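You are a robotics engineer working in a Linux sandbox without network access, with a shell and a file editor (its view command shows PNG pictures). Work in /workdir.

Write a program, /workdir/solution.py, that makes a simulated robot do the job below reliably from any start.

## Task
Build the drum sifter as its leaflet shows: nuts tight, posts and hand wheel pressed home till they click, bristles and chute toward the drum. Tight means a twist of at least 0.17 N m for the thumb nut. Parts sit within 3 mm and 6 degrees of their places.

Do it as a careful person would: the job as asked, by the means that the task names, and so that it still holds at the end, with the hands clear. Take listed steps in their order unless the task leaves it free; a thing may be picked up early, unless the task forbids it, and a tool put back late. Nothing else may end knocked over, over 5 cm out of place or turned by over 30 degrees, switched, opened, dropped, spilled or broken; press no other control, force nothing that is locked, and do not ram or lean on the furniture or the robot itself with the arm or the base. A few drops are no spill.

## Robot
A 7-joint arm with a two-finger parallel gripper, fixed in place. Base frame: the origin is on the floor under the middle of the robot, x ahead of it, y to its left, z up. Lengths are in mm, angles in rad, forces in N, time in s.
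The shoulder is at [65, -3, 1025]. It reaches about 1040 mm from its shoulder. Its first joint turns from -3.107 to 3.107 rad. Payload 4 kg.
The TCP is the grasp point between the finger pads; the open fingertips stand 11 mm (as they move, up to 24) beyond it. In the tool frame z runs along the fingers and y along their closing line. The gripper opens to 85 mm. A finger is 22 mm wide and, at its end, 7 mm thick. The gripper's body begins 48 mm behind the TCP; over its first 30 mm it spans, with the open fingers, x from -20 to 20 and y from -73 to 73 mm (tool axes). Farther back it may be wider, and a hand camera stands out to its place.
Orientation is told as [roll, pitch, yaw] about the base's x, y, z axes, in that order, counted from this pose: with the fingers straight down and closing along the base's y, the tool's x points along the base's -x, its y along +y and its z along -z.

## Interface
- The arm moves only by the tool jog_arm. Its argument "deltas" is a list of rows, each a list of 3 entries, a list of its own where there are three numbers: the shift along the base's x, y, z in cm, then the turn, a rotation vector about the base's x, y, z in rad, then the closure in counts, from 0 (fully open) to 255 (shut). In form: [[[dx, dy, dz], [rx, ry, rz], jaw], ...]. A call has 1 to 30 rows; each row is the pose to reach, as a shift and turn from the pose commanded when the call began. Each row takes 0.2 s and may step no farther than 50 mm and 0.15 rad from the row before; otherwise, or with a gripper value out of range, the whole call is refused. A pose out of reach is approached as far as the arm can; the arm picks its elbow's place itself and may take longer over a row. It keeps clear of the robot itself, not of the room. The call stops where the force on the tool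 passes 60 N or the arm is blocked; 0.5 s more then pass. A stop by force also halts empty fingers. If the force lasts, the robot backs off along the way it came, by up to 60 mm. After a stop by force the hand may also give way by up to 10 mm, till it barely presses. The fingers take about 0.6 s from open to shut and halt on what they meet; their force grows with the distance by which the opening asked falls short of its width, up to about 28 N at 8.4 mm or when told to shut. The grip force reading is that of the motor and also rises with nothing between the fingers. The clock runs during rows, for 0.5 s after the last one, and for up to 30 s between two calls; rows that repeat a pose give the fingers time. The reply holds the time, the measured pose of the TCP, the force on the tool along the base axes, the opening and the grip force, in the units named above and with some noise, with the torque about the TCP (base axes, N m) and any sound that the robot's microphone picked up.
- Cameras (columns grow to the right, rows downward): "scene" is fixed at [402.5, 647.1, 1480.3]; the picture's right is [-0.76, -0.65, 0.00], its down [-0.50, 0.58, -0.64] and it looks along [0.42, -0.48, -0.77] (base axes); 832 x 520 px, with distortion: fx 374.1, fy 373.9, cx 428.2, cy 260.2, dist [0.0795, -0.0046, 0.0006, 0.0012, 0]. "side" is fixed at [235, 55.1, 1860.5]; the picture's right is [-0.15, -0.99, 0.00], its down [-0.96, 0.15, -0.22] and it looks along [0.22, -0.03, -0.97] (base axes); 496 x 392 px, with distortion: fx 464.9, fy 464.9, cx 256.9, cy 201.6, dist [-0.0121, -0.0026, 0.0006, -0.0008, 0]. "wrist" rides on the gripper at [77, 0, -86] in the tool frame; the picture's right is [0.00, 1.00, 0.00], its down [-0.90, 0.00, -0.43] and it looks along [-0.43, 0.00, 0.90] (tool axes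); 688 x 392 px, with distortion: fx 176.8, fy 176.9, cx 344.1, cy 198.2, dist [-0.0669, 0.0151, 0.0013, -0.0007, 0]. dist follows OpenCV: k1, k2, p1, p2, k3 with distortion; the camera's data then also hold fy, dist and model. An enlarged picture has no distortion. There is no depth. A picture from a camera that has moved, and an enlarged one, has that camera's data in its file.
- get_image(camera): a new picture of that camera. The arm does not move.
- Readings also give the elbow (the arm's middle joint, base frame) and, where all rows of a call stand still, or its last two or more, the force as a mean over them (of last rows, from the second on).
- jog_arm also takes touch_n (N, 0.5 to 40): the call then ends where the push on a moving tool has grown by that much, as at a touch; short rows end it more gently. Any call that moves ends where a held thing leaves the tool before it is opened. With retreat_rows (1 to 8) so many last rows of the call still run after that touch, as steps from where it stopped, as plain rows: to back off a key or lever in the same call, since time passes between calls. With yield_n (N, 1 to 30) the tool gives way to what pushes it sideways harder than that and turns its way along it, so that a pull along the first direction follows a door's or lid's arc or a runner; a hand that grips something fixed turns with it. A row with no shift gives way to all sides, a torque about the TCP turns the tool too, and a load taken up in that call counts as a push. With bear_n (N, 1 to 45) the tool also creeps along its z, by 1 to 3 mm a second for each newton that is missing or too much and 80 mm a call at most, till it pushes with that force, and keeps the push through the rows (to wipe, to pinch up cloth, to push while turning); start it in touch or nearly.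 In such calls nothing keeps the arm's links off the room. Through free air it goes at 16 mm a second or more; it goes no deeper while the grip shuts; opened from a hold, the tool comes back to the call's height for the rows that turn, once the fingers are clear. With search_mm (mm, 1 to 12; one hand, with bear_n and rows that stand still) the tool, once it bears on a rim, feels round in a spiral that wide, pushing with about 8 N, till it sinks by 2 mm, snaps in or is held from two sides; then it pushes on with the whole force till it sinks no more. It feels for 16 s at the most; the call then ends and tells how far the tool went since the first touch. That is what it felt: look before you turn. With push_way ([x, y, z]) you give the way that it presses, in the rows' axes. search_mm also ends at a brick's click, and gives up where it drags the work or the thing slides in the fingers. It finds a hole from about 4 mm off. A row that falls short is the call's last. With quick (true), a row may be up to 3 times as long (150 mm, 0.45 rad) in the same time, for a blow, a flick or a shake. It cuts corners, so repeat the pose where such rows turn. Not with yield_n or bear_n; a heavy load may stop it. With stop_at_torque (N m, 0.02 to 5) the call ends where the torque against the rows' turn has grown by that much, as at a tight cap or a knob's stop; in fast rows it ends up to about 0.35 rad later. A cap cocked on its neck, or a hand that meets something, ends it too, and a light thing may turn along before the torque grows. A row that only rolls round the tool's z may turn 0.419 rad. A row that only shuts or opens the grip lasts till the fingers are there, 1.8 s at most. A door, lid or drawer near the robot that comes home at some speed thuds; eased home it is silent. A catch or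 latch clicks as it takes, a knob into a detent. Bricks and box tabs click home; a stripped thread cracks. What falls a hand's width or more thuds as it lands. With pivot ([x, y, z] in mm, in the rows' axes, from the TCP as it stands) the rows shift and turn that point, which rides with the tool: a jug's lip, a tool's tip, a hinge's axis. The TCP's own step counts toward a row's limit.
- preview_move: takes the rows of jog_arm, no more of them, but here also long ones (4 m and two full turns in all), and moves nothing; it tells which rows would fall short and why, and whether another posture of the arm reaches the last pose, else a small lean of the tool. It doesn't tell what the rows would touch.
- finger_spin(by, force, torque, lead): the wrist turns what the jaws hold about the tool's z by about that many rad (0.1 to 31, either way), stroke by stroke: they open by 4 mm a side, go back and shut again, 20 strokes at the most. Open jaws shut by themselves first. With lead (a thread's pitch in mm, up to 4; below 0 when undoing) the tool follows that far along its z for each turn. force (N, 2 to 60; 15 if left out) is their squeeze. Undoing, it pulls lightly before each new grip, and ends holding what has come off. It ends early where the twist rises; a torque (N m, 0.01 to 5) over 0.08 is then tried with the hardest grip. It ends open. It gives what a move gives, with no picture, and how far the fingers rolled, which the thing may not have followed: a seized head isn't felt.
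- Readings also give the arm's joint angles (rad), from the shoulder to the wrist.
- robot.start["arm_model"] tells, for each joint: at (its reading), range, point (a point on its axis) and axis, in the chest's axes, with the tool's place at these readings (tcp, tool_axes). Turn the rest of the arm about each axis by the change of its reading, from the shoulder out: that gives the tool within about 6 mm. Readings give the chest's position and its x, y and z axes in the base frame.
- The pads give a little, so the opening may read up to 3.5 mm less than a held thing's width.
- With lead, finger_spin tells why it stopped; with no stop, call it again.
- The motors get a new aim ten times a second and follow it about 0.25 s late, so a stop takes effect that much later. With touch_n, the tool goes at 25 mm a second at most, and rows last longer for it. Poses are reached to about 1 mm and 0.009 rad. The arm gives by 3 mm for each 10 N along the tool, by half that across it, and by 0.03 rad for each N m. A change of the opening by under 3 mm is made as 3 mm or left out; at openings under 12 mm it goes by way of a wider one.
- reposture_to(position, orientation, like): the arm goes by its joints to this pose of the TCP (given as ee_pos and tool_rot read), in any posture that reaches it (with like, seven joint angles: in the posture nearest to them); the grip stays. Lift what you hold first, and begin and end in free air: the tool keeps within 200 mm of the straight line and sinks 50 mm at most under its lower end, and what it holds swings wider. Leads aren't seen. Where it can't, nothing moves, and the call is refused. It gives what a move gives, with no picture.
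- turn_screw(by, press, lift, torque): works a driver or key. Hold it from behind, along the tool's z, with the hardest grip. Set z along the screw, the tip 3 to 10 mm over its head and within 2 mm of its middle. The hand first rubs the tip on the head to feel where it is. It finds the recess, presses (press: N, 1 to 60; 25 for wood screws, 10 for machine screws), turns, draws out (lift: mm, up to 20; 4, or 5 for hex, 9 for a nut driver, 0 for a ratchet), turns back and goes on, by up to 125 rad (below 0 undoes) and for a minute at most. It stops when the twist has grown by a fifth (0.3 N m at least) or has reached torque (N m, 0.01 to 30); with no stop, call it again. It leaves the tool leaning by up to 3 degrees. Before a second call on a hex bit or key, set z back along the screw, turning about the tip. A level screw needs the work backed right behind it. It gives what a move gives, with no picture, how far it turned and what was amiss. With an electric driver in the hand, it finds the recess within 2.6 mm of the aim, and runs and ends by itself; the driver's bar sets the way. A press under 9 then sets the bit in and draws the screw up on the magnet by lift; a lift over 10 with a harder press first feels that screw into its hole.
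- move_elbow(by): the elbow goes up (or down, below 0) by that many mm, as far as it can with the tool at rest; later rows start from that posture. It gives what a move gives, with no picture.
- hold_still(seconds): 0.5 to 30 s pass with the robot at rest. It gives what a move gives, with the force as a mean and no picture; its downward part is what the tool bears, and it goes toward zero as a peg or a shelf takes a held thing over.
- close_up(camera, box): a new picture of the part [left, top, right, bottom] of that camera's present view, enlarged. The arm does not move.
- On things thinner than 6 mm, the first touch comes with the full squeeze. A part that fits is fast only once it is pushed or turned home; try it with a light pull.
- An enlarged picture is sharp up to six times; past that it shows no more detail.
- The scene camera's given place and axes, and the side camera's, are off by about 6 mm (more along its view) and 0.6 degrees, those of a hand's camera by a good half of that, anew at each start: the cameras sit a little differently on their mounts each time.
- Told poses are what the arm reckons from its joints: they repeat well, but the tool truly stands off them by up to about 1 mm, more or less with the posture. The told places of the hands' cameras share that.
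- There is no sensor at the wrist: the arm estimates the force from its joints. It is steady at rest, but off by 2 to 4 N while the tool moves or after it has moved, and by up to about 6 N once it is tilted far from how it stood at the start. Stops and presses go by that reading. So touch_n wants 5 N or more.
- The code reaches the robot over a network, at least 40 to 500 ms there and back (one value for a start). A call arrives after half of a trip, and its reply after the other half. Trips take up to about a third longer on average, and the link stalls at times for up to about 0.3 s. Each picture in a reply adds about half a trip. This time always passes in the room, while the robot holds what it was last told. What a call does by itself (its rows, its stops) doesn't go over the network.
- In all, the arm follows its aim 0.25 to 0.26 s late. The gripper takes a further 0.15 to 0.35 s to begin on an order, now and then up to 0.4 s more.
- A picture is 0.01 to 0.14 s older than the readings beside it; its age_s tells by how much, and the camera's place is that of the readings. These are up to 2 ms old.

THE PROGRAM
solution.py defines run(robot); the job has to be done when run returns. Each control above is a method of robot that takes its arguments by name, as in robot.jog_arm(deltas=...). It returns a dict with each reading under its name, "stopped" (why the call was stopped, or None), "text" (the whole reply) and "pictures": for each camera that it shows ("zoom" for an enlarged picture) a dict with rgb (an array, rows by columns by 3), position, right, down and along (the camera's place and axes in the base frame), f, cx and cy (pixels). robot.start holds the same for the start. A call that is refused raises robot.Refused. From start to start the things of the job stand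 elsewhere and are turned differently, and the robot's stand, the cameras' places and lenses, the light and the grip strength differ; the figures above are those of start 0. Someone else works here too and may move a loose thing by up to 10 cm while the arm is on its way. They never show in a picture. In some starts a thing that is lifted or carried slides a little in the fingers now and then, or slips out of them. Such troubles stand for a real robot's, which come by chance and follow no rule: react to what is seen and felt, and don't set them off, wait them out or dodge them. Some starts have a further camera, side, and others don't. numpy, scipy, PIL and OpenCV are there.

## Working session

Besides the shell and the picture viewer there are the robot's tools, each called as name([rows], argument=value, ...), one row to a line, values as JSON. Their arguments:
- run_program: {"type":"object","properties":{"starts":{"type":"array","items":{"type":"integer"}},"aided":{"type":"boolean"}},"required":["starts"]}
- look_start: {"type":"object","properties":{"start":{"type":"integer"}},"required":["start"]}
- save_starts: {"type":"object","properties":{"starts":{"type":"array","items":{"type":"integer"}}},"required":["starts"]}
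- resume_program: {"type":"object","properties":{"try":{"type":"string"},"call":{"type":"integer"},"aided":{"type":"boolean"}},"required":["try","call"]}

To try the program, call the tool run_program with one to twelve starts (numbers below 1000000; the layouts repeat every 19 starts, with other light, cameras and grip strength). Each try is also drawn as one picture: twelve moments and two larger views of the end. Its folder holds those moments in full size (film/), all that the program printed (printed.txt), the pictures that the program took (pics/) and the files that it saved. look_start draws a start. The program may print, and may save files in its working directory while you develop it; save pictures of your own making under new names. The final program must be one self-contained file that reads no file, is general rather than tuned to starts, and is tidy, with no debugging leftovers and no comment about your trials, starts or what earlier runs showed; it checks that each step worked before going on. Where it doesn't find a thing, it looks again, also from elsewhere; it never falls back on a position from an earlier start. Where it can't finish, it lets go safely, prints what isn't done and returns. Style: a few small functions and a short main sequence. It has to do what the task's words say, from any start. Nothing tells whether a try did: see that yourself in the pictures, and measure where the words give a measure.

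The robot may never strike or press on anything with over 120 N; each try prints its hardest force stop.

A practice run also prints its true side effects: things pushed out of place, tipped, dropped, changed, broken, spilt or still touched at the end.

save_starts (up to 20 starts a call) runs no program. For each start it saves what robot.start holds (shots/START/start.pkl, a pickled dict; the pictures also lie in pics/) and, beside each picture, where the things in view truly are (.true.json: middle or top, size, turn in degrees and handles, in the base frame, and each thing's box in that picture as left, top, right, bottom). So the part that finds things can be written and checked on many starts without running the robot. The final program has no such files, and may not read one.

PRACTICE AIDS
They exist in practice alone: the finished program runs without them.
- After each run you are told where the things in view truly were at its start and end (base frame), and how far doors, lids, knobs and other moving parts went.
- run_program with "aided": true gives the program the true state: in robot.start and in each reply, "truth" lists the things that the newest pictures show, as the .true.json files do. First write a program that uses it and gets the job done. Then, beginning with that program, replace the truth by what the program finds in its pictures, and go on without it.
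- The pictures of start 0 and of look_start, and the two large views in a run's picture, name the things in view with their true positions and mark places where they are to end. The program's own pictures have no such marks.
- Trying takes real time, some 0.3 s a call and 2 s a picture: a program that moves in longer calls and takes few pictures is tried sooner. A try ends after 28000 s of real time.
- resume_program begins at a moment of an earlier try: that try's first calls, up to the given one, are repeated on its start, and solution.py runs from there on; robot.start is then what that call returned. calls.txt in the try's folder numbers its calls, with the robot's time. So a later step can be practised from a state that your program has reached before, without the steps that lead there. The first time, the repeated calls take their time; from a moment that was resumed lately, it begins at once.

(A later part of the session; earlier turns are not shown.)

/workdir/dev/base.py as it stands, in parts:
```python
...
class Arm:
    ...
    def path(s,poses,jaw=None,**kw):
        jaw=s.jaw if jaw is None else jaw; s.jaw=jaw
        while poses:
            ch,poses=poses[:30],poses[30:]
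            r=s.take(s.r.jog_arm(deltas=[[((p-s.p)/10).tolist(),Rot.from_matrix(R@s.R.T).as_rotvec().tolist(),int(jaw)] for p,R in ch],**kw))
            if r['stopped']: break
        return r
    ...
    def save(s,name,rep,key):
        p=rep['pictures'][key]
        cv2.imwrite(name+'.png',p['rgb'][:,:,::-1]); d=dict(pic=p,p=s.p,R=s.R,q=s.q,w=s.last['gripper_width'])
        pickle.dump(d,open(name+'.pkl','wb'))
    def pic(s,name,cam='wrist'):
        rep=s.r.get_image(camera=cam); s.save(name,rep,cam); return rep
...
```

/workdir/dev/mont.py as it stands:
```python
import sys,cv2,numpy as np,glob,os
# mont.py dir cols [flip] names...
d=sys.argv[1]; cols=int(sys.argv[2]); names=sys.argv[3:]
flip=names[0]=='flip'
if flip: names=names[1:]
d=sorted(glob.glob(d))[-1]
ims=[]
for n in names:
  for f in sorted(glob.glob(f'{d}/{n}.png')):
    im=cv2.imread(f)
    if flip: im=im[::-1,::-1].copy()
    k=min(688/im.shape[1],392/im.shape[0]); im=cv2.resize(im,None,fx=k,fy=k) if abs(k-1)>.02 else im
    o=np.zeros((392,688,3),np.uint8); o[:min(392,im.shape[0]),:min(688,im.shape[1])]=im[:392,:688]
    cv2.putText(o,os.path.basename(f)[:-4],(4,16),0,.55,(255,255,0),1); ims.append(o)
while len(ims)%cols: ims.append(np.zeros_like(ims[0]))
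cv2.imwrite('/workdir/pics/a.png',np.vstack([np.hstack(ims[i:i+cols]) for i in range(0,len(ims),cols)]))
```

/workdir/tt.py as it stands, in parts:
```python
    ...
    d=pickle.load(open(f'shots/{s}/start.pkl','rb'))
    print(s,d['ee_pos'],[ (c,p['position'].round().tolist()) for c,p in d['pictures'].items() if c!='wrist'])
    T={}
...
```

run_program(starts=[0])

```text
start 0: the program ran to its end; ended at 194 s after 112 calls; force stops 0; side effects: none; picture: runs/005_start0/film.png
truly, at the start (base frame, mm): long catch pan middle [416.0, 143.0, 755.0], turned -88.0 degrees; short catch pan middle [380.0, -1.0, 755.0], turned 108.0 degrees; drum stand middle [605.0, 405.0, 799.0], turned -90.0 degrees; axle keeper middle [724.0, 336.0, 746.0], turned 101.0 degrees; drum stand middle [605.0, 355.0, 799.0], turned -90.0 degrees; axle keeper middle [506.0, 329.0, 755.0], turned -12.0 degrees; mesh drum middle [376.0, -233.0, 802.0], turned 176.0 degrees; drum brush middle [552.0, -206.0, 758.0], turned -90.0 degrees; feed hopper middle [405.0, 331.0, 784.0], turned -8.0 degrees; thumb nut middle [430.0, 452.0, 747.0], turned -25.0 degrees; thumb nut middle [509.0, 398.0, 756.0], turned -110.0 degrees; thumb nut middle [730.0, 419.0, 747.0], turned 61.0 degrees; thumb nut middle [767.0, 241.0, 747.0], turned 94.0 degrees; hand wheel middle [563.0, -371.0, 752.0], turned -48.0 degrees; metal post middle [658.0, -155.0, 824.0], turned -90.0 degrees; metal post middle [658.0, -205.0, 824.0], turned -90.0 degrees
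truly, at the end (base frame, mm): long catch pan middle [416.0, 143.0, 755.0], turned -88.0 degrees; short catch pan middle [380.0, -1.0, 755.0], turned 108.0 degrees; drum stand middle [605.0, 405.0, 799.0], turned -90.0 degrees; axle keeper middle [724.0, 336.0, 746.0], turned 101.0 degrees; drum stand middle [605.0, 355.0, 799.0], turned -90.0 degrees; axle keeper middle [506.0, 329.0, 755.0], turned -12.0 degrees; mesh drum middle [376.0, -233.0, 802.0], turned 176.0 degrees; drum brush middle [552.0, -206.0, 758.0], turned -90.0 degrees; feed hopper middle [405.0, 331.0, 784.0], turned -8.0 degrees; thumb nut middle [430.0, 452.0, 747.0], turned -25.0 degrees; thumb nut middle [509.0, 398.0, 756.0], turned -110.0 degrees; thumb nut middle [730.0, 419.0, 747.0], turned 61.0 degrees; thumb nut middle [767.0, 241.0, 747.0], turned 94.0 degrees; hand wheel middle [563.0, -371.0, 752.0], turned -48.0 degrees; metal post middle [658.0, -155.0, 824.0], turned -90.0 degrees; metal post middle [658.0, -205.0, 824.0], turned -90.0 degrees
[0.2 0.7 0.3] [1.16 0.32 0.16 1.9  0.36 0.77 1.89] [1.04 0.32 0.   1.9  0.44 0.79 1.81]
hop2 [ 0.1  0.4 -0.8] [ 1.08  0.43  0.96  1.99 -0.96  1.06 -1.17] [ 0.37  0.32  0.    1.96 -0.62  0.78 -1.51]
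low hop3 [489.42103258 331.         912.27060451]
hop3 [ 0.4 -0.1  1.3] [ 0.78  0.94  0.59  0.94 -0.58  1.72 -0.3 ] [ 0.55  0.9   0.    0.93 -0.18  1.61 -0.53]
low hop4 [404.92299112 427.70510768 903.20674149]
hop4 [-0.3  0.   0.3] [ 1.16  1.05  0.44  0.68 -0.09  1.81  0.7 ] [1.03 1.04 0.   0.68 0.23 1.82 0.55]
low nut0 [429.89803975 580.03817413 890.07114022]
skip nut0 [1.11 1.37 0.   0.   0.24 2.17 0.56]
low nut1 [430.04287481 398.15928698 884.89135304]
nut1 [ 0.8 -0.9 -0.9] [ 0.89  0.57  0.28  1.58 -0.44  0.91  1.16] [ 0.72  0.56  0.    1.56 -0.24  0.87  1.  ]
keep0 [ 0.5  0.  -0.2] [ 0.52  0.98 -0.01  0.7  -0.11  1.68  2.62] [ 0.52  0.98  0.    0.7  -0.12  1.67  2.62]
pan0 [ 0.3  0.6 -0.1] [ 0.29  0.29  0.31  2.   -0.42  0.92  1.85] [ 0.04  0.28  0.    2.   -0.32  0.88  1.74]
pan1 [ 0.1 -0.5  0.3] [0.92 0.42 0.44 1.85 0.15 1.08 0.98] [0.61 0.41 0.   1.83 0.32 1.13 0.79]
pan2 [-0.7 -0.2 -0.8] [ 0.59  0.67  0.72  1.53 -0.39  1.47  0.21] [ 0.16  0.59  0.    1.52 -0.06  1.39 -0.14]
drum0 [1.3 0.6 0.4] [-0.02  0.08  0.96  2.07 -0.34  0.91  1.17] [-0.89  0.07  0.    2.05 -0.25  0.88  1.04]
drum1 [-1.4 -0.8 -1. ] [ 0.03  0.72  0.92  1.34 -0.29  1.59  0.86] [-0.45  0.6   0.    1.31  0.15  1.56  0.43]
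drum2 [ 0.2 -0.1 -1.4] [-0.49  0.45  0.82  1.9  -0.7   0.96  1.67] [-1.08  0.37  0.    1.88 -0.3   0.8   1.28]
drum3 [-0.1  0.5 -0.5] [ 0.04 -0.01  0.62  2.38 -0.25  0.58  0.78] [-0.57  0.01  0.    2.36 -0.24  0.58  0.76]
drum4 [-1.  -0.7  0. ] [0.42 0.21 0.24 2.09 0.48 0.99 1.1 ] [0.22 0.21 0.   2.08 0.53 1.02 1.03]
drum5 [-0.4 -0.5 -0.3] [-0.74  0.93  0.78  0.96 -0.7   1.88 -0.21] [-1.04  0.86  0.    0.94 -0.23  1.74 -0.52]
brush0 [-0.3 -0.3 -0.1] [-0.17  0.42  0.48  1.82 -0.46  0.79  0.9 ] [-0.52  0.4   0.    1.8  -0.18  0.74  0.64]
brush1 [-0.6  0.1 -0.5] [ 0.2   0.43  1.12  2.07 -1.05  0.84 -1.6 ] [-0.64  0.27  0.    2.04 -0.56  0.52 -2.05]
wheel0 [0.6 0.2 0.2] [-0.5   0.65  0.48  1.44 -0.56  1.01  1.15] [-0.78  0.63  0.    1.42 -0.22  0.93  0.9 ]
low wheel1 [ 562.86707239 -204.07408566  897.78295719]
wheel1 [0.2 0.3 0.8] [0.23 0.66 0.42 1.57 0.37 0.93 1.46] [-0.03  0.63  0.    1.57  0.66  1.03  1.22]
skip post0 [-0.31  1.23  0.    0.    0.09  2.15 -2.8 ]
post1 [ 0.8 -0.1  0.3] [ 0.21  0.56  1.23  1.83 -1.07  1.05 -1.71] [-0.6   0.34  0.    1.8  -0.42  0.66 -2.25]
```

```bash
cd /workdir; cat runs/005*/printed.txt >/dev/null;  python3 dev/mont.py 'runs/005*' 3 flip 'drum?' 'hop[34]' nut0
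```

```text
(no output)
```

View /workdir/pics/a.png

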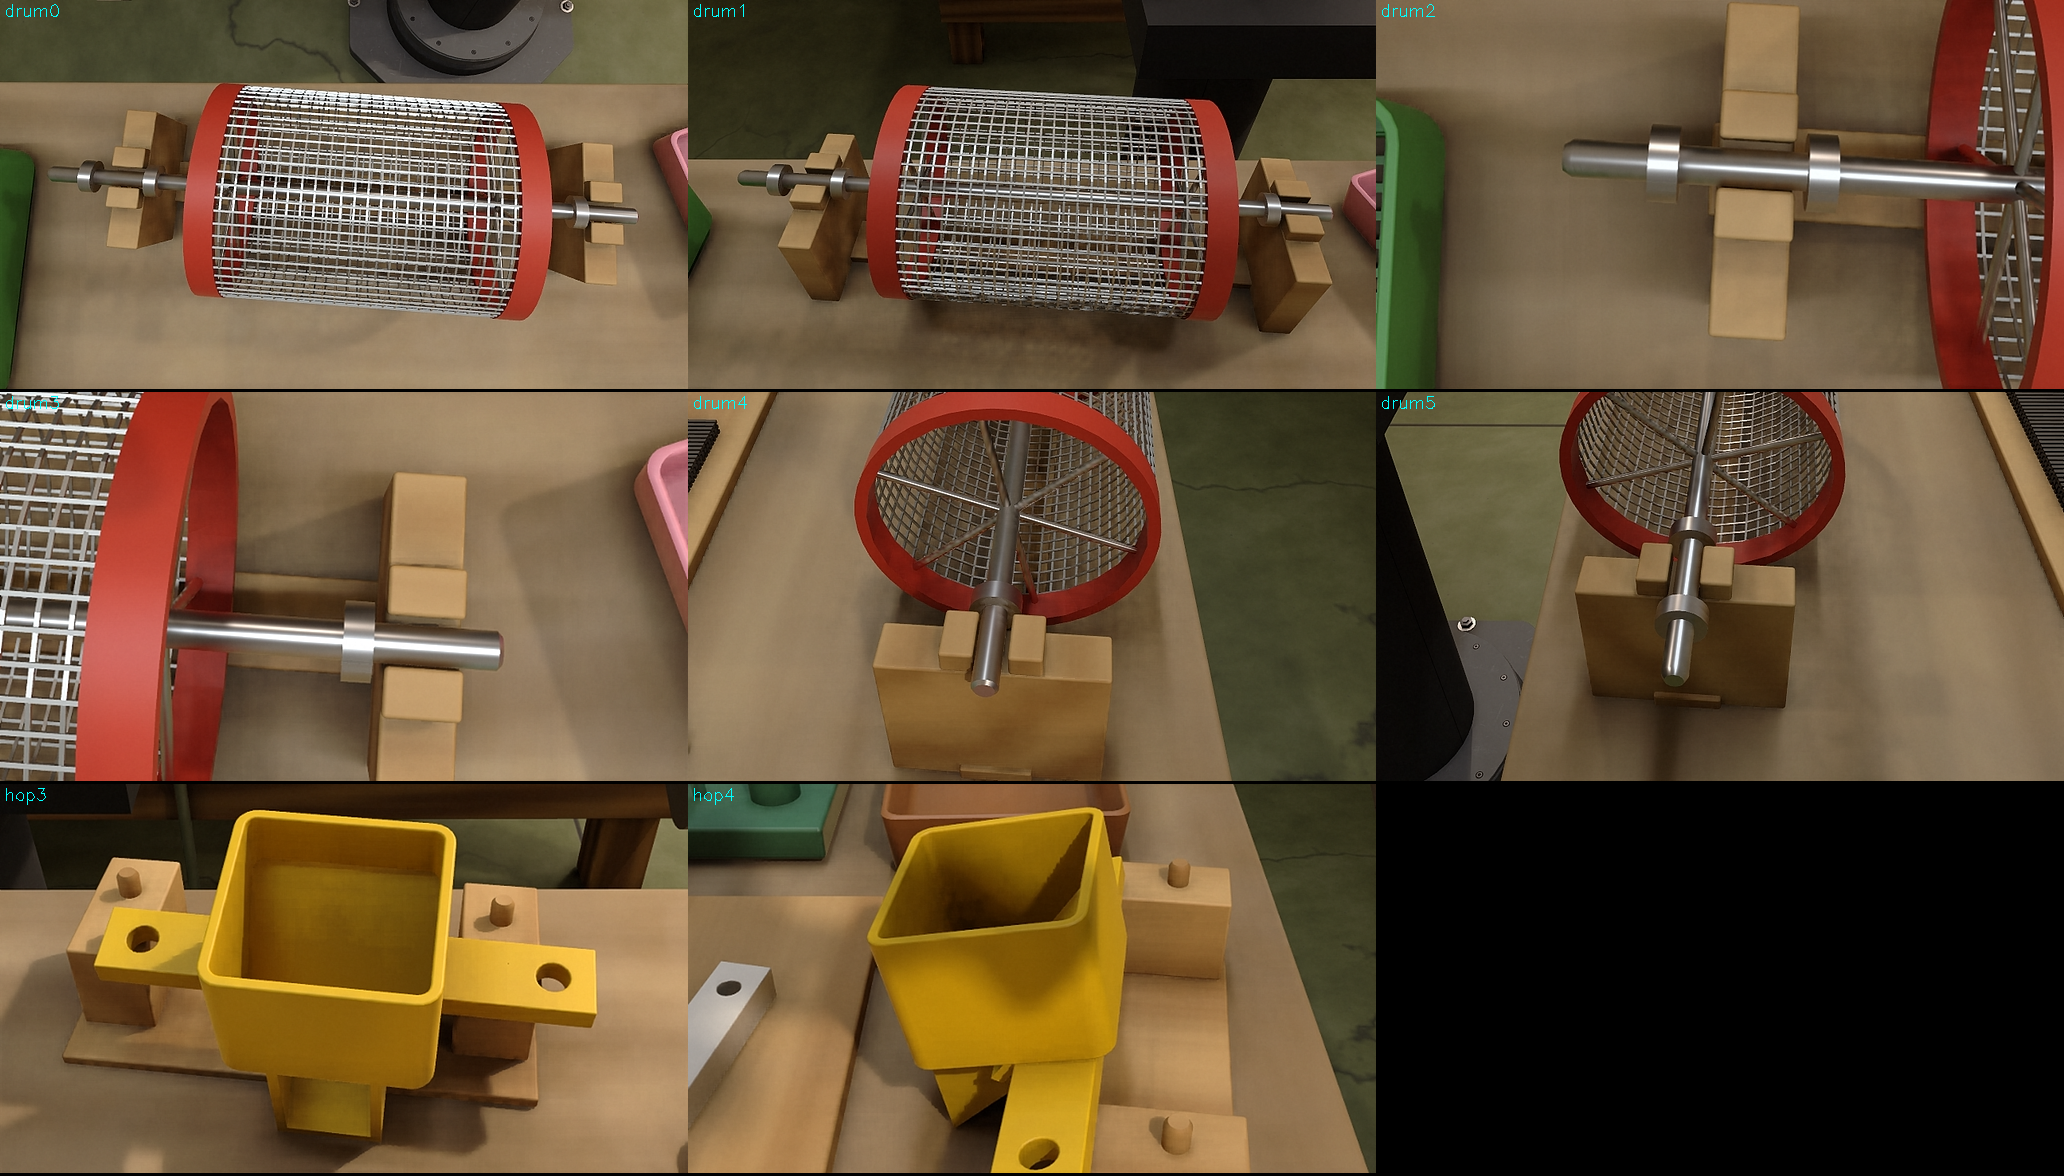

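```bash
cd /workdir; head -14 runs/005*/printed.txt;  python3 dev/mont.py 'runs/005*' 3 open openz jaw100 jaw180 jaw255  nut1 brush0 wheel1 post1
```

```text
100 52.0
180 25.3
255 0.0
base0 [ 0.2  0.1 -0.4] [ 0.03  0.94  0.15  0.59 -0.22  1.84  2.68] [-0.01  0.94  0.    0.59 -0.12  1.83  2.63]
base1 [-0.5  0.6  0.5] [0.47 0.38 0.29 1.63 0.07 0.96 2.4 ] [0.27 0.38 0.   1.62 0.21 0.97 2.27]
base2 [ 0.7 -0.5 -0.1] [ 0.54  0.69  0.52  1.13 -0.12  1.42  1.47] [0.29 0.65 0.   1.13 0.2  1.42 1.25]
base3 [-0.1 -0.1  0.2] [ 0.42  0.77  1.09  1.24 -0.84  1.61 -0.99] [-0.09  0.6   0.    1.22 -0.21  1.34 -1.43]
base4 [-0.3  0.2 -0.1] [ 0.69  0.52  0.9   1.54 -0.45  1.14  0.28] [ 0.12  0.42  0.    1.51  0.02  1.07 -0.13]
base5 [ 0.2 -0.7 -0.1] [ 0.68  0.73  1.08  1.29 -0.61  1.44 -0.51] [ 0.14  0.56  0.    1.26  0.04  1.3  -0.99]
base6 [-0.3  0.5 -0.2] [ 0.44  0.6   0.65  1.29 -0.39  1.34  1.06] [ 0.07  0.55  0.    1.28 -0.03  1.28  0.78]
base7 [0.7 0.1 0.5] [ 0.71  1.    1.3   0.9  -0.72  1.77 -1.73] [ 0.29  0.79  0.    0.88  0.19  1.62 -2.24]
skip stand0 [ 0.51  1.29  0.    0.   -0.14  2.06  2.58]
stand1 [-0.1 -0.8 -0. ] [0.96 0.58 0.23 1.43 0.26 0.83 2.21] [0.83 0.58 0.   1.43 0.44 0.86 2.07]
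stand2 [-0.1 -1.4  0.1] [ 0.78  0.85  0.9   1.08 -0.99  1.47 -1.54] [ 0.4   0.74  0.    1.06 -0.35  1.21 -1.86]
```

View /workdir/pics/a.png

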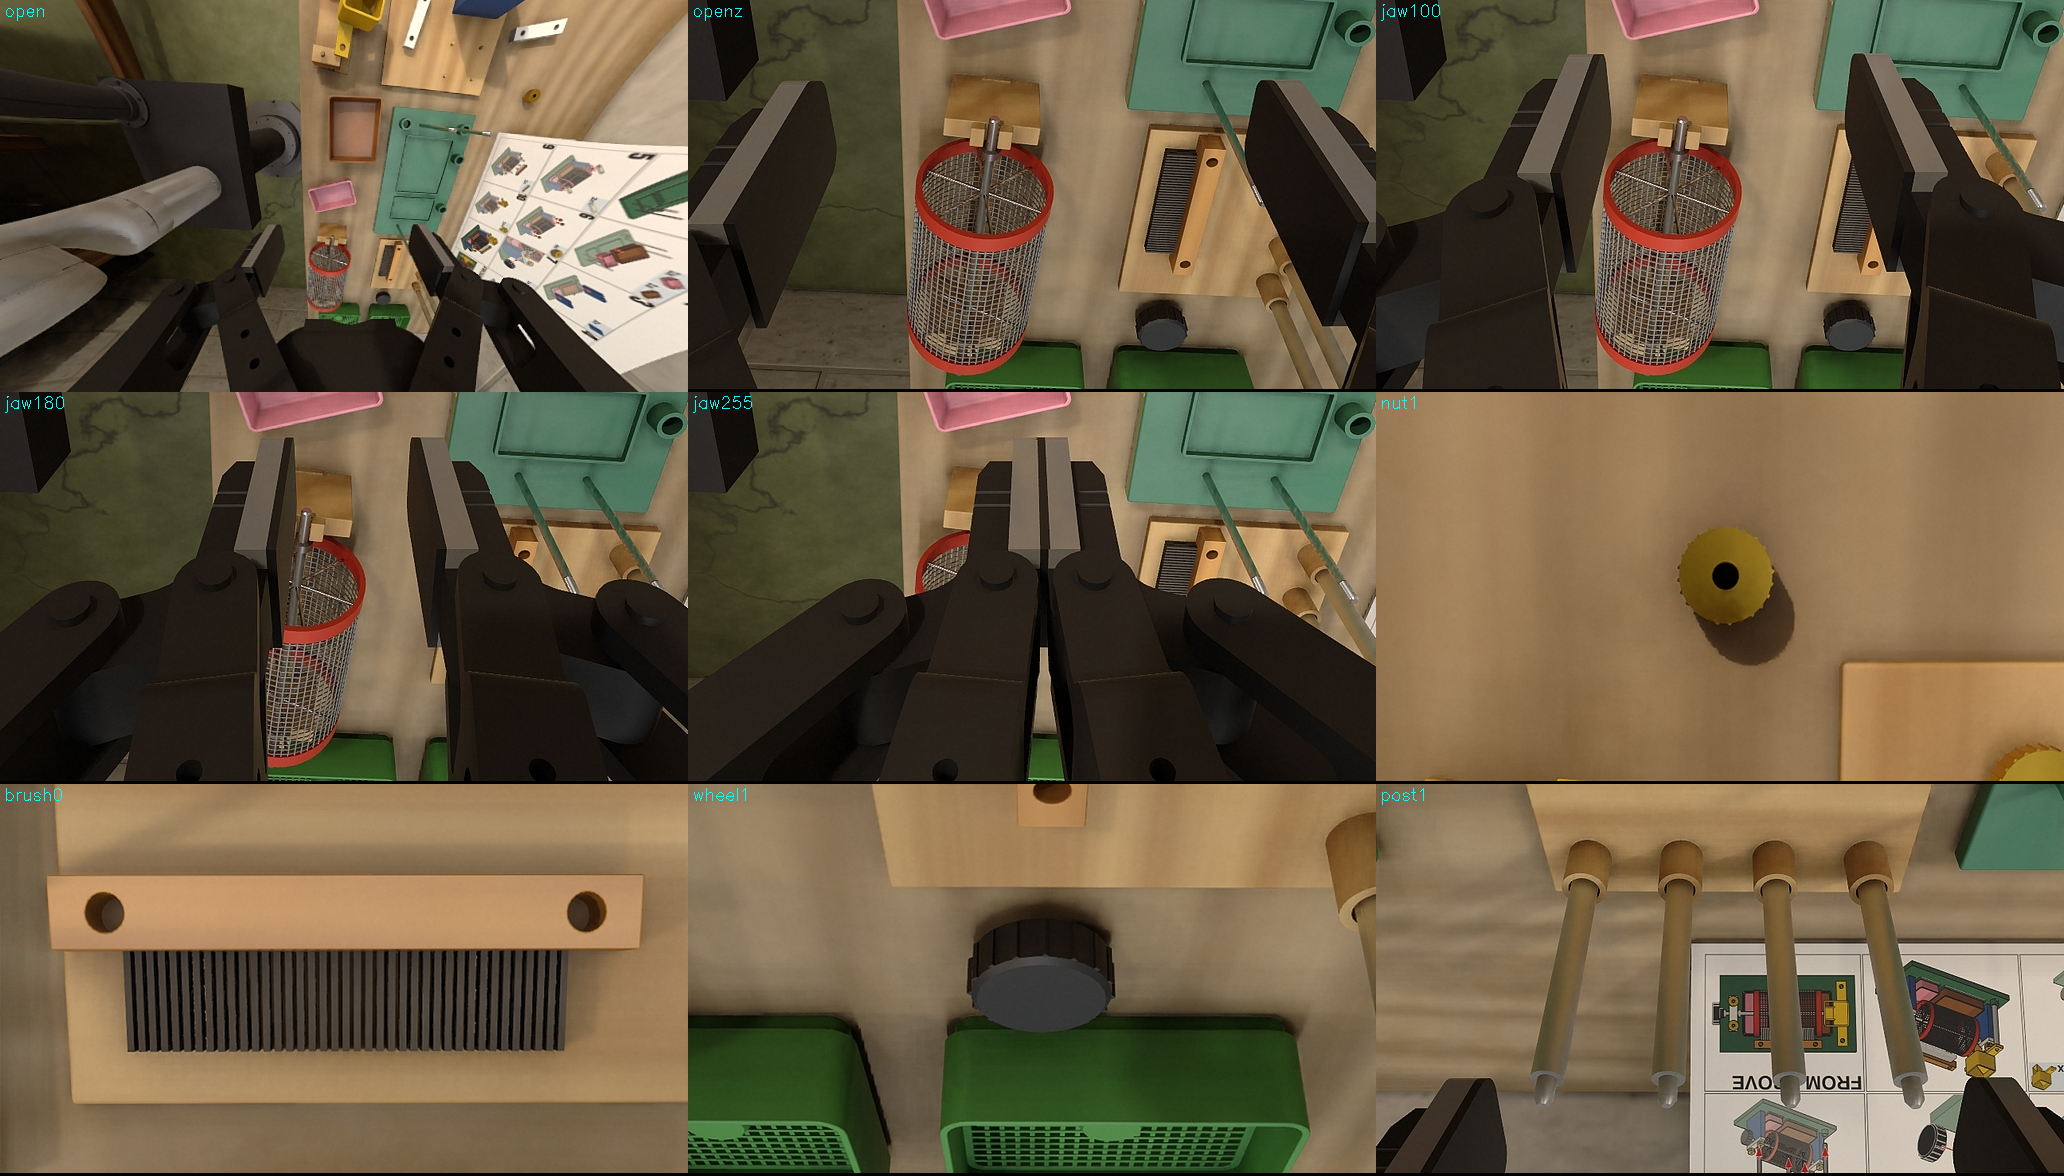

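```bash
cd /workdir; cat > dev/ortho.py <<'E'
import pickle,numpy as np,cv2,glob
def load(n,run='005'):
    return pickle.load(open(glob.glob(f'/workdir/runs/{run}*/{n}.pkl')[0],'rb'))
def proj(p,X):
    c=(X-p['position'])@np.array([p['right'],p['down'],p['along']]).T
    return c[...,:2]/c[...,2:]*p['f']+[p['cx'],p['cy']]
def plane(n,O,U,V,hu,hv,k,grid=10,run='005'):
    p=load(n,run)['pic']; u,v=np.meshgrid(np.arange(-hu*k,hu*k)/k,np.arange(-hv*k,hv*k)/k)
    X=np.array(O)+u[...,None]*np.array(U)-v[...,None]*np.array(V)
    uv=proj(p,X).astype('f4'); im=cv2.remap(p['rgb'][:,:,::-1],uv[...,0],uv[...,1],cv2.INTER_CUBIC)
    o=im.copy()
    for a in range(-(hu//grid)*grid,hu,grid):
        x=int((a+hu)*k); cv2.line(o,(x,0),(x,o.shape[0]),(255,255,255),1)
        if a%(2*grid)==0: cv2.putText(im,str(a),(x-8,12),0,.35,(255,255,0)); cv2.putText(o,str(a),(x-8,12),0,.35,(255,255,0))
    for a in range(-(hv//grid)*grid,hv,grid):
        y=int((hv-a)*k); cv2.line(o,(0,y),(o.shape[1],y),(255,255,255),1)
        if a%(2*grid)==0: cv2.putText(im,str(a),(0,y+4),0,.35,(255,255,0)); cv2.putText(o,str(a),(0,y+4),0,.35,(255,255,0))
    return cv2.addWeighted(im,.8,o,.2,0)
def tri(obs,run='005'):
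    A=np.zeros((3,3));b=np.zeros(3);L=[]
    for n,u,v in obs:
        p=load(n,run)['pic']; d=p['right']*(u-p['cx'])/p['f']+p['down']*(v-p['cy'])/p['f']+p['along']; d/=np.linalg.norm(d)
        M=np.eye(3)-np.outer(d,d);A+=M;b+=M@p['position'];L.append((M,p['position']))
    X=np.linalg.solve(A,b); return X.round(1),[round(np.linalg.norm(M@(X-o)),2) for M,o in L]
E
python3 - <<'E'
import sys; sys.path.insert(0,'dev')
from ortho import *
a=plane('base4',[595,55,754],[0,-1,0],[1,0,0],160,100,4)
b=plane('base0',[595,55,754],[0,-1,0],[1,0,0],160,100,4)
cv2.imwrite('pics/a.png',np.vstack([a,b]))
E
```

```text
(no output)
```

View /workdir/pics/a.png

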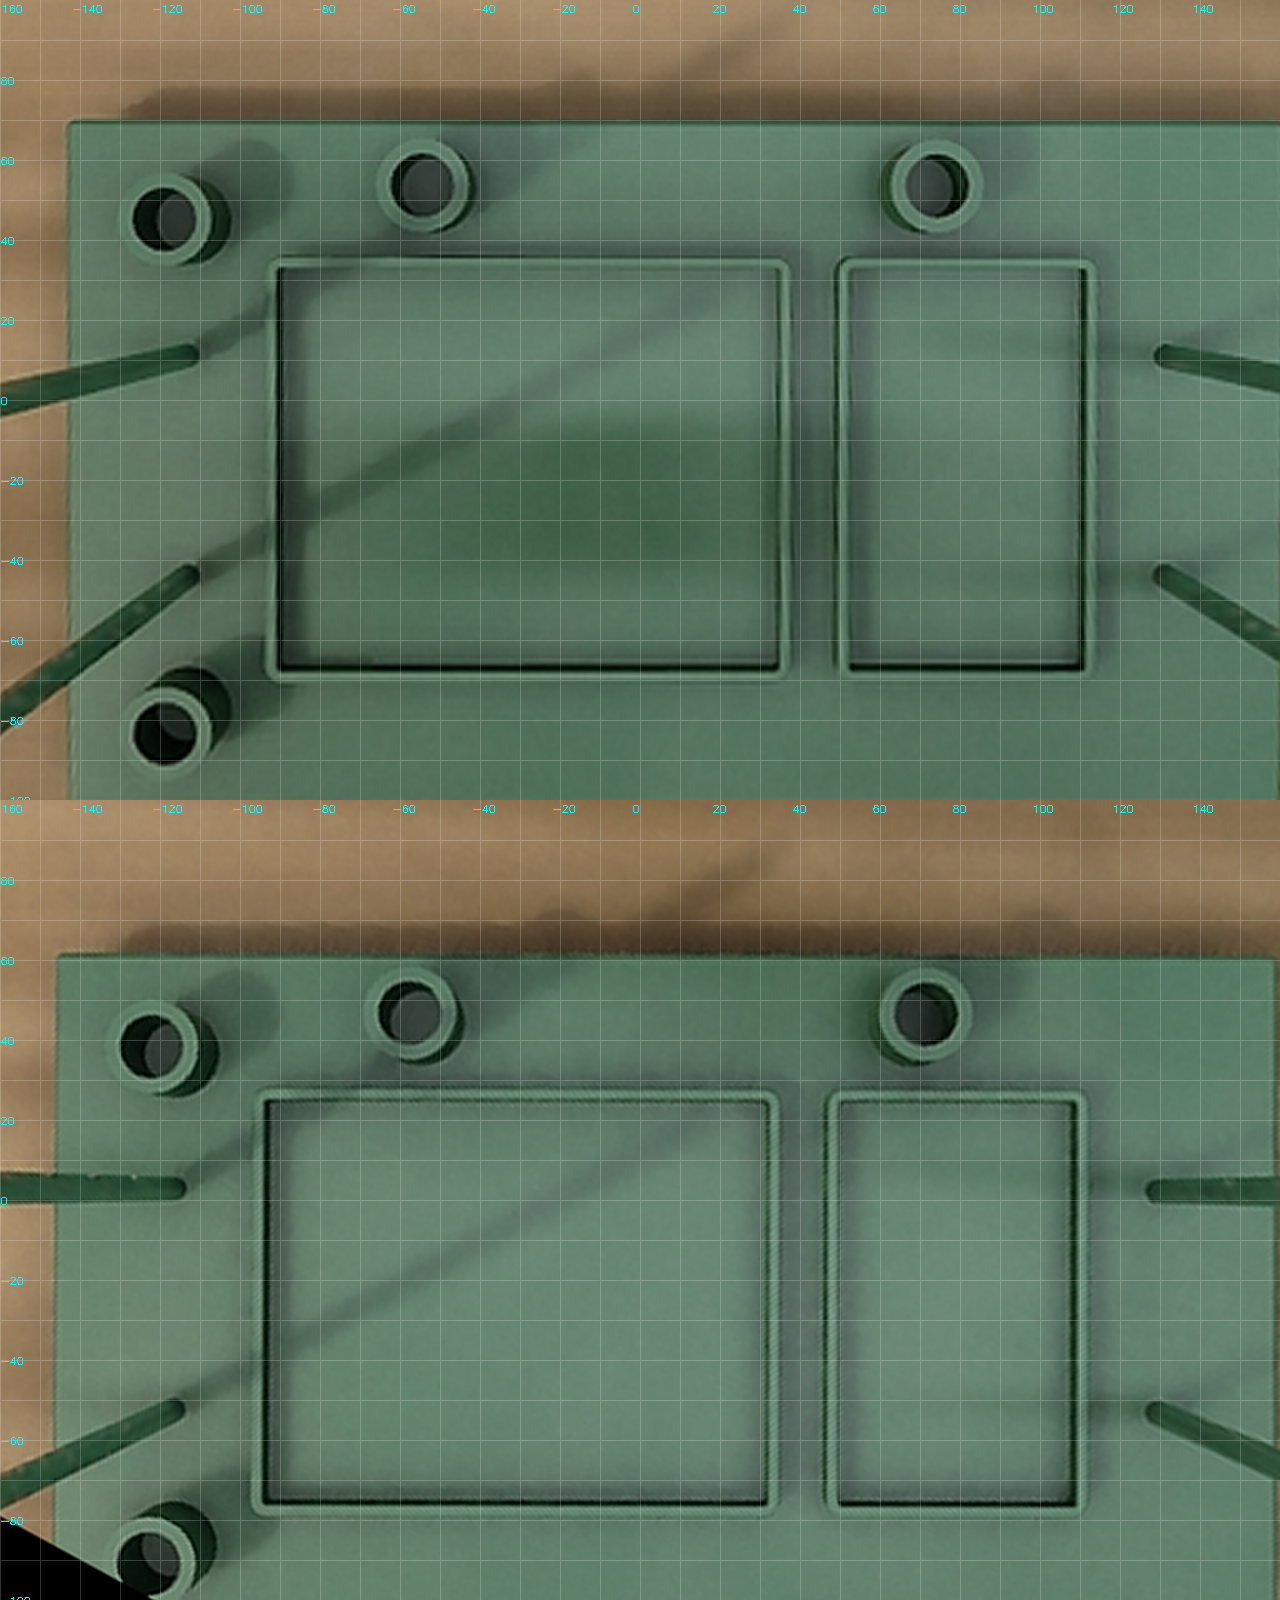

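```bash
mkdir -p /workdir/src; cd /workdir; cat > dev/eng.py <<'E'
import numpy as np, cv2, pickle, glob
from scipy.spatial.transform import Rotation
def pose(R=np.eye(3), p=(0,0,0)):
    T=np.eye(4); T[:3,:3]=R; T[:3,3]=p; return T
def shift(x=0,y=0,z=0): return pose(p=(x,y,z))
def turn(x=0,y=0,z=0): return pose(Rotation.from_rotvec([x,y,z]).as_matrix())
def nudge(v): return pose(Rotation.from_rotvec(v[3:6]).as_matrix(), v[:3])
inv=np.linalg.inv
def apply(T,X): return np.asarray(X)@T[:3,:3].T+T[:3,3]
def unit(v): return v/(np.linalg.norm(v,axis=-1,keepdims=True)+1e-12)
def lathe(profile,T=np.eye(4),n=24):
    a=np.arange(n)*2*np.pi/n
    return apply(T,[np.c_[r*np.cos(a),r*np.sin(a),np.full(n,z)] for r,z in profile])
def tub(profile,T=np.eye(4)):
    """rows: half length, half width, corner radius, z"""
    steps=5 if any(r for _,_,r,_ in profile) else 1
    rings=[]
    for hx,hy,r,z in profile:
        rings.append([(sx*(hx-r)+r*np.cos(a),sy*(hy-r)+r*np.sin(a),z) for k,(sx,sy) in enumerate([(1,1),(-1,1),(-1,-1),(1,-1)]) for a in (k+np.linspace(0,1,steps))*np.pi/2])
    return apply(T,rings)
def block(x0,x1,y0,y1,z0,z1):
    hx,hy=(x1-x0)/2,(y1-y0)/2
    return tub([(0,0,0,z0),(hx,hy,0,z0),(hx,hy,0,z1),(0,0,0,z1)],shift(x0+hx,y0+hy))
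def hole(x,y,z,r): return lathe([(r+.1,z),(r,z),(r,z-.3)],shift(x,y),20)
class Shape:
    def __init__(s,lofts,plain=(),step=2.5):
        quads=[];E=[]
        for k,L in enumerate(list(lofts)+list(plain)):
            M=np.roll(L,-1,1); Q=np.stack([L[:-1],M[:-1],M[1:],L[1:]],2)
            N=unit(np.cross(Q[:,:,2]-Q[:,:,0],Q[:,:,3]-Q[:,:,1])); quads.append(Q.reshape(-1,4,3))
            if k<len(lofts):
                E.append(np.stack([L[1:-1],M[1:-1],N[:-1],N[1:]],2).reshape(-1,4,3))
                E.append(np.stack([L[:-1],L[1:],np.roll(N,1,1),N],2).reshape(-1,4,3))
        s.quads=np.concatenate(quads)
        E=np.concatenate(E); ln=np.linalg.norm(E[:,1]-E[:,0],axis=1); c=(E[:,2]*E[:,3]).sum(1)
        keep=(ln>.5)&(c<.9999); E,ln,c=E[keep],ln[keep],c[keep]
        cnt=np.ceil(ln/step).astype(int); i=np.repeat(np.arange(len(E)),cnt); t=np.concatenate([(np.arange(n)+.5)/n for n in cnt])
        s.X=E[i,0]+t[:,None]*(E[i,1]-E[i,0]); s.T=unit(E[i,1]-E[i,0]); s.N=E[i,2:]; s.sharp=c[i]<.8
def hidden(P,quads,margin=.8):
    N=unit(np.cross(quads[:,2]-quads[:,0],quads[:,3]-quads[:,1])); d=(N*quads[:,0]).sum(1)
    f=d<0; quads,N,d=quads[f].astype('f4'),N[f].astype('f4'),d[f].astype('f4'); P=P.T.astype('f4')
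    cover=N@P<d[:,None]-margin
    for k in range(4): cover&=np.cross(quads[:,k],quads[:,(k+1)%4])@P<=0
    return cover.any(0)
class View:
    def __init__(s,pic):
        s.rgb=pic['rgb']; s.f=pic['f']; s.c=np.array([pic['cx'],pic['cy']])
        s.told=pose(Rotation.from_matrix(np.array([pic['right'],pic['down'],pic['along']]).T).as_matrix(),pic['position']); s.cam=s.told
        s.img=cv2.GaussianBlur(np.log(s.rgb.astype('f4')+20),(0,0),.6)
    def px(s,P): return P[...,:2]/np.maximum(P[...,2:],1)*s.f+s.c
    def inside(s,uv,m=2): return (uv>m).all(-1)&(uv<np.array(s.rgb.shape[1::-1])-1-m).all(-1)
def visible(sh,v,M,occ=None):
    eye=inv(M)[:3,3]; face=np.einsum('nkj,nj->nk',sh.N,unit(eye-sh.X))>0
    ok=np.where(sh.sharp,face.any(1),face[:,0]!=face[:,1])
    P=apply(M,sh.X); ok&=v.inside(v.px(P))&(P[:,2]>20)
    i=np.flatnonzero(ok); Q=apply(M,sh.quads)
    if occ is not None: Q=np.concatenate([Q,apply(inv(v.cam),occ)])
    return i[~hidden(P[i],Q)]
def peaks(v,uv,n,L):
    s=np.arange(-L-2,L+3.); t=n[:,::-1]*[1,-1]
    pts=(uv[:,None,None]+s[:,None,None]*n[:,None,None]+np.array([-1.2,0,1.2])[:,None]*t[:,None,None]).astype('f4').reshape(len(uv),-1,2)
    I=cv2.remap(v.img,pts,None,cv2.INTER_LINEAR,borderMode=cv2.BORDER_REPLICATE).reshape(len(uv),len(s),3,-1).mean(2)
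    g=np.linalg.norm(I[:,2:]-I[:,:-2],axis=2); a,b,c=g[:,:-2],g[:,1:-1],g[:,2:]
    off=s[2:-2]+np.clip(.5*(a-c)/np.minimum(a-2*b+c,-1e-6),-.5,.5)
    return off,np.where((b>a)&(b>=c),b*b/(b*b+.15**2),0)
def fit(items,where,sig,reach=(12,5,2.5),occ=None):
    """items: (shape, view); where(x)-> list of model->camera"""
    x=np.zeros(len(sig)); sig=np.array(sig,float)
    for L in reach:
        D=[]
        for (sh,v),M in zip(items,where(x)):
            i=visible(sh,v,M,occ); X=sh.X[i]
            if not len(i): D.append(None); continue
            uv=v.px(apply(M,X)); n=unit(v.px(apply(M,X+.1*sh.T[i]))-uv)[:,::-1]*[1,-1]
            D.append((v,X,uv,n,*peaks(v,uv,n,int(L)+1)))
        def res(x): return np.concatenate([((d[0].px(apply(M,d[1]))-d[2])*d[3]).sum(1) for d,M in zip(D,where(x)) if d])
        off=np.concatenate([d[4] for d in D if d]); g=np.concatenate([d[5] for d in D if d])
        r=res(x); J=np.array([(res(x+e*1e-3)-r)/1e-3 for e in np.diag(sig)]).T
        for s in np.geomspace(L/2,max(L/6,.7),8):
            e=off-res(x)[:,None]; w=g*np.exp(-.5*(e/s)**2); tot=w.sum(1); w/=tot[:,None]+.15
            W=w.sum(1); A=(J.T*W)@J/(s*s*8)+np.eye(len(x))
            x=x+sig*np.linalg.solve(A,J.T@(w*e).sum(1)/(s*s*8)-x/sig)
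    return x,np.minimum(tot,1).mean()
def load(n,run='005'):
    d=pickle.load(open(glob.glob(f'/workdir/runs/{run}*/{n}.pkl')[0],'rb')); v=View(d['pic']); v.d=d; return v
def draw(v,pairs,k=1,col=(0,255,255)):
    im=cv2.resize(v.rgb[:,:,::-1],None,fx=k,fy=k,interpolation=cv2.INTER_CUBIC)
    for sh,T in pairs:
        M=inv(v.cam)@T; i=visible(sh,v,M)
        for u in (v.px(apply(M,sh.X[i]))+.5)*k-.5: cv2.circle(im,tuple(np.round(u*16).astype(int)),int(8*k**.5),col,-1,cv2.LINE_AA,4)
    return im
def sheet(ims,cols,f='a'):
    ims=list(ims); h=max(i.shape[0] for i in ims); w=max(i.shape[1] for i in ims)
    ims=[cv2.copyMakeBorder(i,0,h-i.shape[0],0,w-i.shape[1],0) for i in ims]
    while len(ims)%cols: ims.append(ims[0]*0)
    cv2.imwrite(f'/workdir/pics/{f}.png',np.vstack([np.hstack(ims[i:i+cols]) for i in range(0,len(ims),cols)]))
E
cat > dev/m1.py <<'E'
from eng import *
np.set_printoptions(precision=3,suppress=True,linewidth=150)
def sock(x,y,h=26,ro=11,ri=7.5,H=14): return lathe([(ro,H),(ro,h),(ri,h),(ri,h-.3)],shift(x,y))
def rim(x,hx,hy,H=14,h=17,w=2): return tub([(hx+w,hy+w,3,H),(hx+w,hy+w,3,h),(hx,hy,1,h),(hx,hy,1,H)],shift(x,0))
def rod(x,y,top=135,H=14): return lathe([(3,H),(3,top),(0,top)],shift(x,y))
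base=Shape([block(-150,150,-85,85,0,14),rim(-36,62,49),rim(72,30,49)]+[sock(*p) for p in[(-123,61),(-123,-61),(-62,69),(62,69)]]+[rod(x,y) for x in(-123,123) for y in(-27,27)])
V=[load(f'base{i}') for i in range(8)]
B0=shift(575,47,740)@turn(z=-np.pi/2)
S=[3,3,3,.01,.01,.01]
x,sc=fit([(base,v) for v in V],lambda x:[inv(v.told@nudge(x[6:]))@B0@nudge(x[:6]) for v in V],[10,10,3,1e-5,1e-5,.05]+S,reach=(16,12,8,5,3))
print(x,sc)
for v in V: v.cam=v.told@nudge(x[6:])
sheet([draw(v,[(base,B0@nudge(x))]) for v in V[:6]],2)
E
cd dev; time python3 m1.py
```

```text
[ 1.025 -0.963  5.422  0.     0.     0.005 -3.16   1.867 -2.483 -0.011  0.008 -0.006] 0.5328932706642889
real	0m0.885s
user	0m1.490s
sys	0m0.083s
```

View /workdir/pics/a.png

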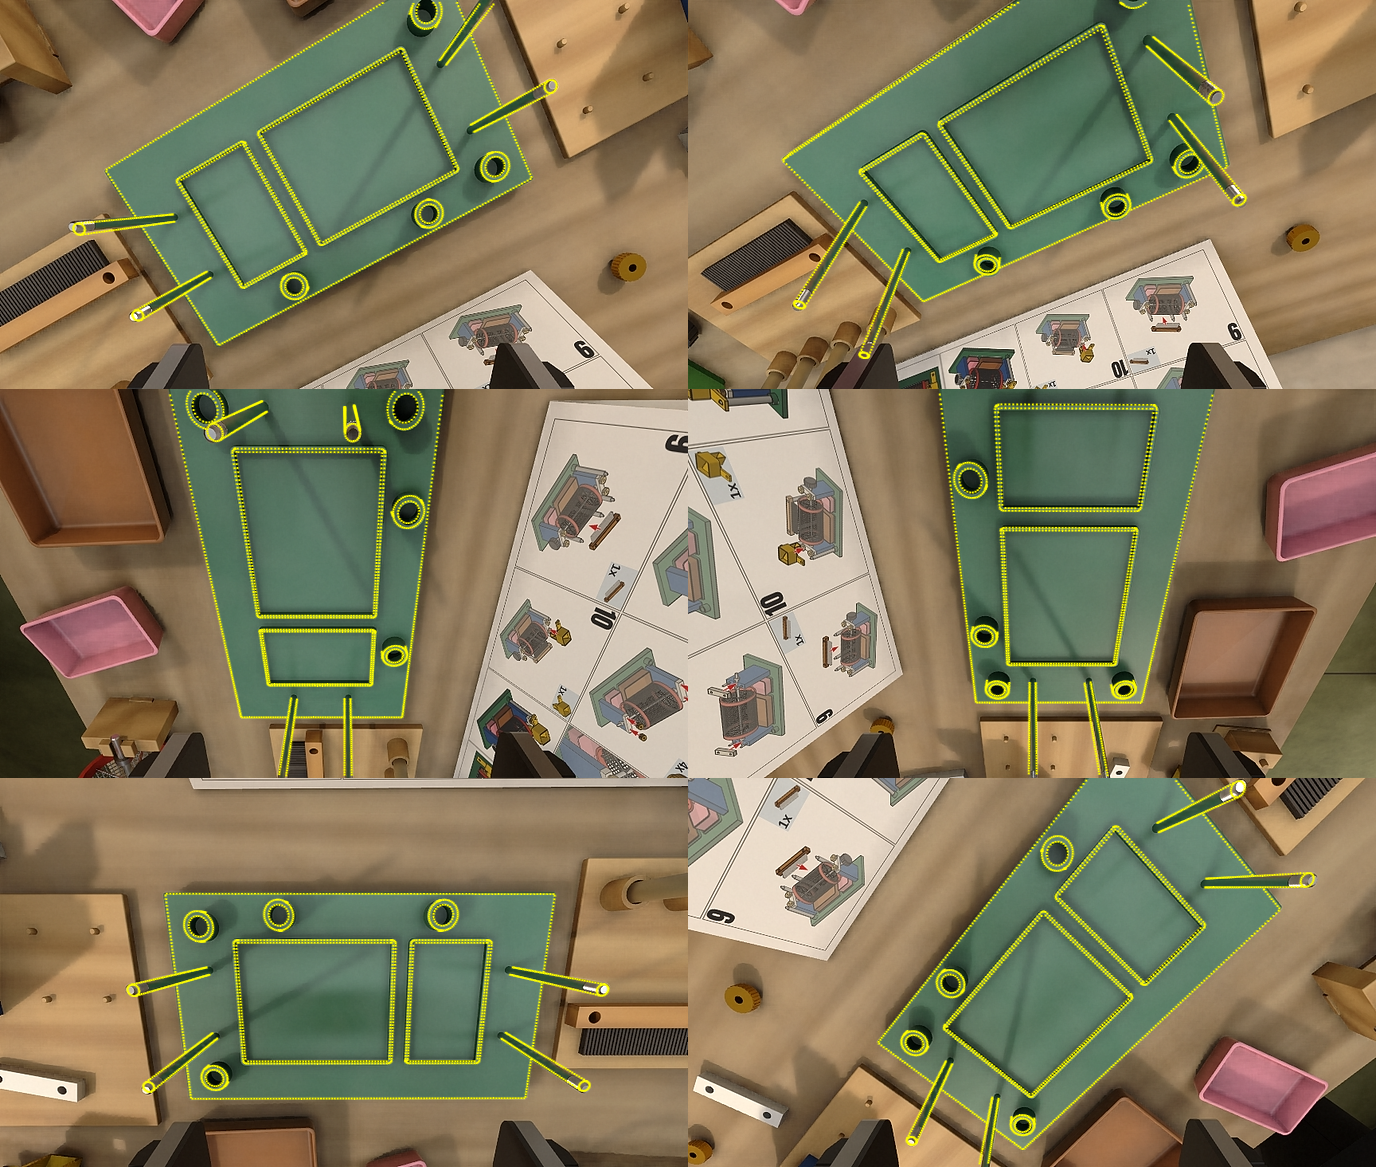

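```bash
cd /workdir/dev; cat >> eng.py <<'E'
def edges_of(lofts):
    E=[]
    for L in lofts:
        M=np.roll(L,-1,1)
        E.append(np.stack([L[1:-1],M[1:-1]],2).reshape(-1,2,3)); E.append(np.stack([L[:-1],L[1:]],2).reshape(-1,2,3))
    return np.concatenate(E)
def fitdims(build,P,views,T0,tsig,cal=None,reach=(8,5,3,2,2),calsig=1e-6,pervsig=(.3,.001),plain=None):
    names=list(P); p=np.array([P[k][0] for k in names],float); n=len(p); nv=len(views)
    sig=np.r_[[P[k][1] for k in names],tsig,np.array([3,3,3,.01,.01,.01])*calsig,np.tile([pervsig[0]]*3+[pervsig[1]]*3,nv)]
    x0=np.r_[p,np.zeros(6),np.zeros(6) if cal is None else cal,np.zeros(6*nv)]; x=x0.copy()
    def cams(x): return [v.told@nudge(x[n+6:n+12])@nudge(x[n+12+6*k:]) for k,v in enumerate(views)]
    def B(x): return build(**dict(zip(names,x[:n])))
    for L in reach:
        sh=Shape(B(x),plain or (),step=1.5); E=edges_of(B(x)); D=[]
        for v,C in zip(views,cams(x)):
            M=inv(C)@T0@nudge(x[n:]); i=visible(sh,v,M); X=sh.X[i]
            uv=v.px(apply(M,X)); nn=unit(v.px(apply(M,X+.1*sh.T[i]))-uv)[:,::-1]*[1,-1]
            D.append((v,sh.ei[i],sh.et[i],uv,nn,*peaks(v,uv,nn,int(L)+1)))
        cache={}
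        def res(x):
            k=x[:n].tobytes()
            if k not in cache: cache[k]=edges_of(B(x))
            E=cache[k]
            return np.concatenate([((d[0].px(apply(inv(C)@T0@nudge(x[n:]),E[d[1],0]+d[2][:,None]*(E[d[1],1]-E[d[1],0])))-d[3])*d[4]).sum(1) for d,C in zip(D,cams(x))])
        off=np.concatenate([d[5] for d in D]); g=np.concatenate([d[6] for d in D])
        r=res(x); J=np.array([(res(x+e*1e-3)-r)/1e-3 for e in np.diag(sig)]).T
        for s in np.geomspace(L/2,max(L/6,.6),10):
            e=off-res(x)[:,None]; w=g*np.exp(-.5*(e/s)**2); tot=w.sum(1); w/=tot[:,None]+.15
            W=w.sum(1); A=(J.T*W)@J/(s*s*8)+np.eye(len(x))
            x=x+sig*np.linalg.solve(A,J.T@(w*e).sum(1)/(s*s*8)-(x-x0)/sig)
    sd=np.sqrt(np.diag(inv(A)))*sig
    print(' '.join(f'{k}={a:.2f}({b:.2f})' for k,a,b in zip(names,x,sd)))
    T=T0@nudge(x[n:]); print('   pos',T[:3,3].round(2),'rpy',Rotation.from_matrix(T[:3,:3]).as_euler('xyz',degrees=True).round(2),'score',np.minimum(tot,1).mean().round(2))
    for v,C in zip(views,cams(x)): v.cam=C
    return Shape(B(x),plain or ()),T,x[n+6:n+12],x[n+12:].reshape(-1,6)
E
sed -i 's/s.N=E\[i,2:\]; s.sharp=c\[i\]<.8/s.N=E[i,2:]; s.sharp=c[i]<.8; s.ei=np.flatnonzero(keep)[i]; s.et=t/' eng.py
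cat > m1.py <<'E'
from eng import *
np.set_printoptions(precision=4,suppress=True,linewidth=150)
def build(L,W,H,x1,hx1,hy1,x2,hx2,h,w,sx,sy,bx1,bx2,by,sh,ro,ri,rx1,rx2,ry,top,rr,rt):
    def sock(x,y): return lathe([(ro,H),(ro,sh),(ri,sh),(ri,sh-.3)],shift(x,y))
    def rim(x,hx,hy): return tub([(hx+w,hy+w,4,H),(hx+w,hy+w,4,h),(hx,hy,2,h),(hx,hy,2,H)],shift(x,0))
    def rod(x,y): return lathe([(rr,H),(rr,top-1.5),(rt,top),(0,top)],shift(x,y))
    return [block(-L,L,-W,W,0,H),rim(x1,hx1,hy1),rim(x2,hx2,hy1)]+[sock(*p) for p in[(sx,sy),(sx,-sy),(bx1,by),(bx2,by)]]+[rod(x,y) for x in(rx1,rx2) for y in(-ry,ry)]
P=dict(L=150,W=85,H=18,x1=-36,hx1=62,hy1=49,x2=72,hx2=30,h=21,w=2,sx=-123,sy=61,bx1=-62,bx2=62,by=69,sh=30,ro=11,ri=7.5,rx1=-123,rx2=123,ry=27,top=140,rr=3,rt=2)
V=[load(f'base{i}') for i in range(8)]+[load(f'base{i}','004') for i in range(4)]
sh,T,cal,pv=fitdims(build,{k:(v,2) for k,v in P.items()},V,shift(574,46,740)@turn(z=-np.pi/2),[5,5,1e-5,1e-5,1e-5,.02],np.array([-3.16,1.867,-2.483,-0.011,0.008,-0.006]),calsig=1)
print(cal); print(pv)
np.save('cal0.npy',cal)
sheet([draw(V[i],[(sh,T)],2) for i in [9,11]],1)
E
time python3 m1.py
```

```text
L=149.72(0.46) W=84.32(0.26) H=17.61(0.44) x1=-37.06(0.12) hx1=63.26(0.19) hy1=50.70(0.15) x2=70.91(0.22) hx2=30.50(0.10) h=19.39(0.41) w=0.02(0.02) sx=-120.52(0.37) sy=60.40(0.19) bx1=-60.12(0.20) bx2=60.65(0.20) by=68.33(0.21) sh=33.39(0.40) ro=10.82(0.04) ri=7.40(0.04) rx1=-120.30(0.37) rx2=120.88(0.37) ry=27.14(0.08) top=142.58(0.38) rr=2.92(0.02) rt=1.97(0.04)
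   pos [573.94  46.46 740.  ] rpy [  0.    -0.   -90.23] score 0.69
[-2.1045  2.3081  2.4422 -0.0054  0.0029  0.0025]
[[ 0.1911  0.0789  0.0354  0.0009 -0.0004 -0.0005]
 [ 0.0756 -0.1243  0.1432  0.0007 -0.0016  0.001 ]
 [ 0.2164  0.013   0.4577 -0.     -0.0016 -0.0008]
 [-0.0239  0.304  -0.3725 -0.0015 -0.0005  0.0015]
 [ 0.3373  0.018  -0.6531 -0.0021  0.0016  0.0018]
 [-0.2924 -0.0827 -0.2464 -0.0039 -0.0007 -0.0008]
 [ 0.1497  0.0575 -0.3918 -0.0017 -0.0003  0.0005]
 [-0.1362  0.5465 -0.5087 -0.0004  0.0013 -0.0009]
 [-0.2503  0.398   0.0532  0.0031 -0.0005 -0.0002]
 [-0.2968 -0.0076 -0.2048  0.0039 -0.0014  0.0014]
 [ 1.0816 -0.5418  0.899   0.0006  0.0059 -0.0005]
 [-1.0417 -0.6553  0.838   0.0004 -0.0018 -0.0025]]
real	0m2.767s
user	0m4.564s
sys	0m0.132s
```

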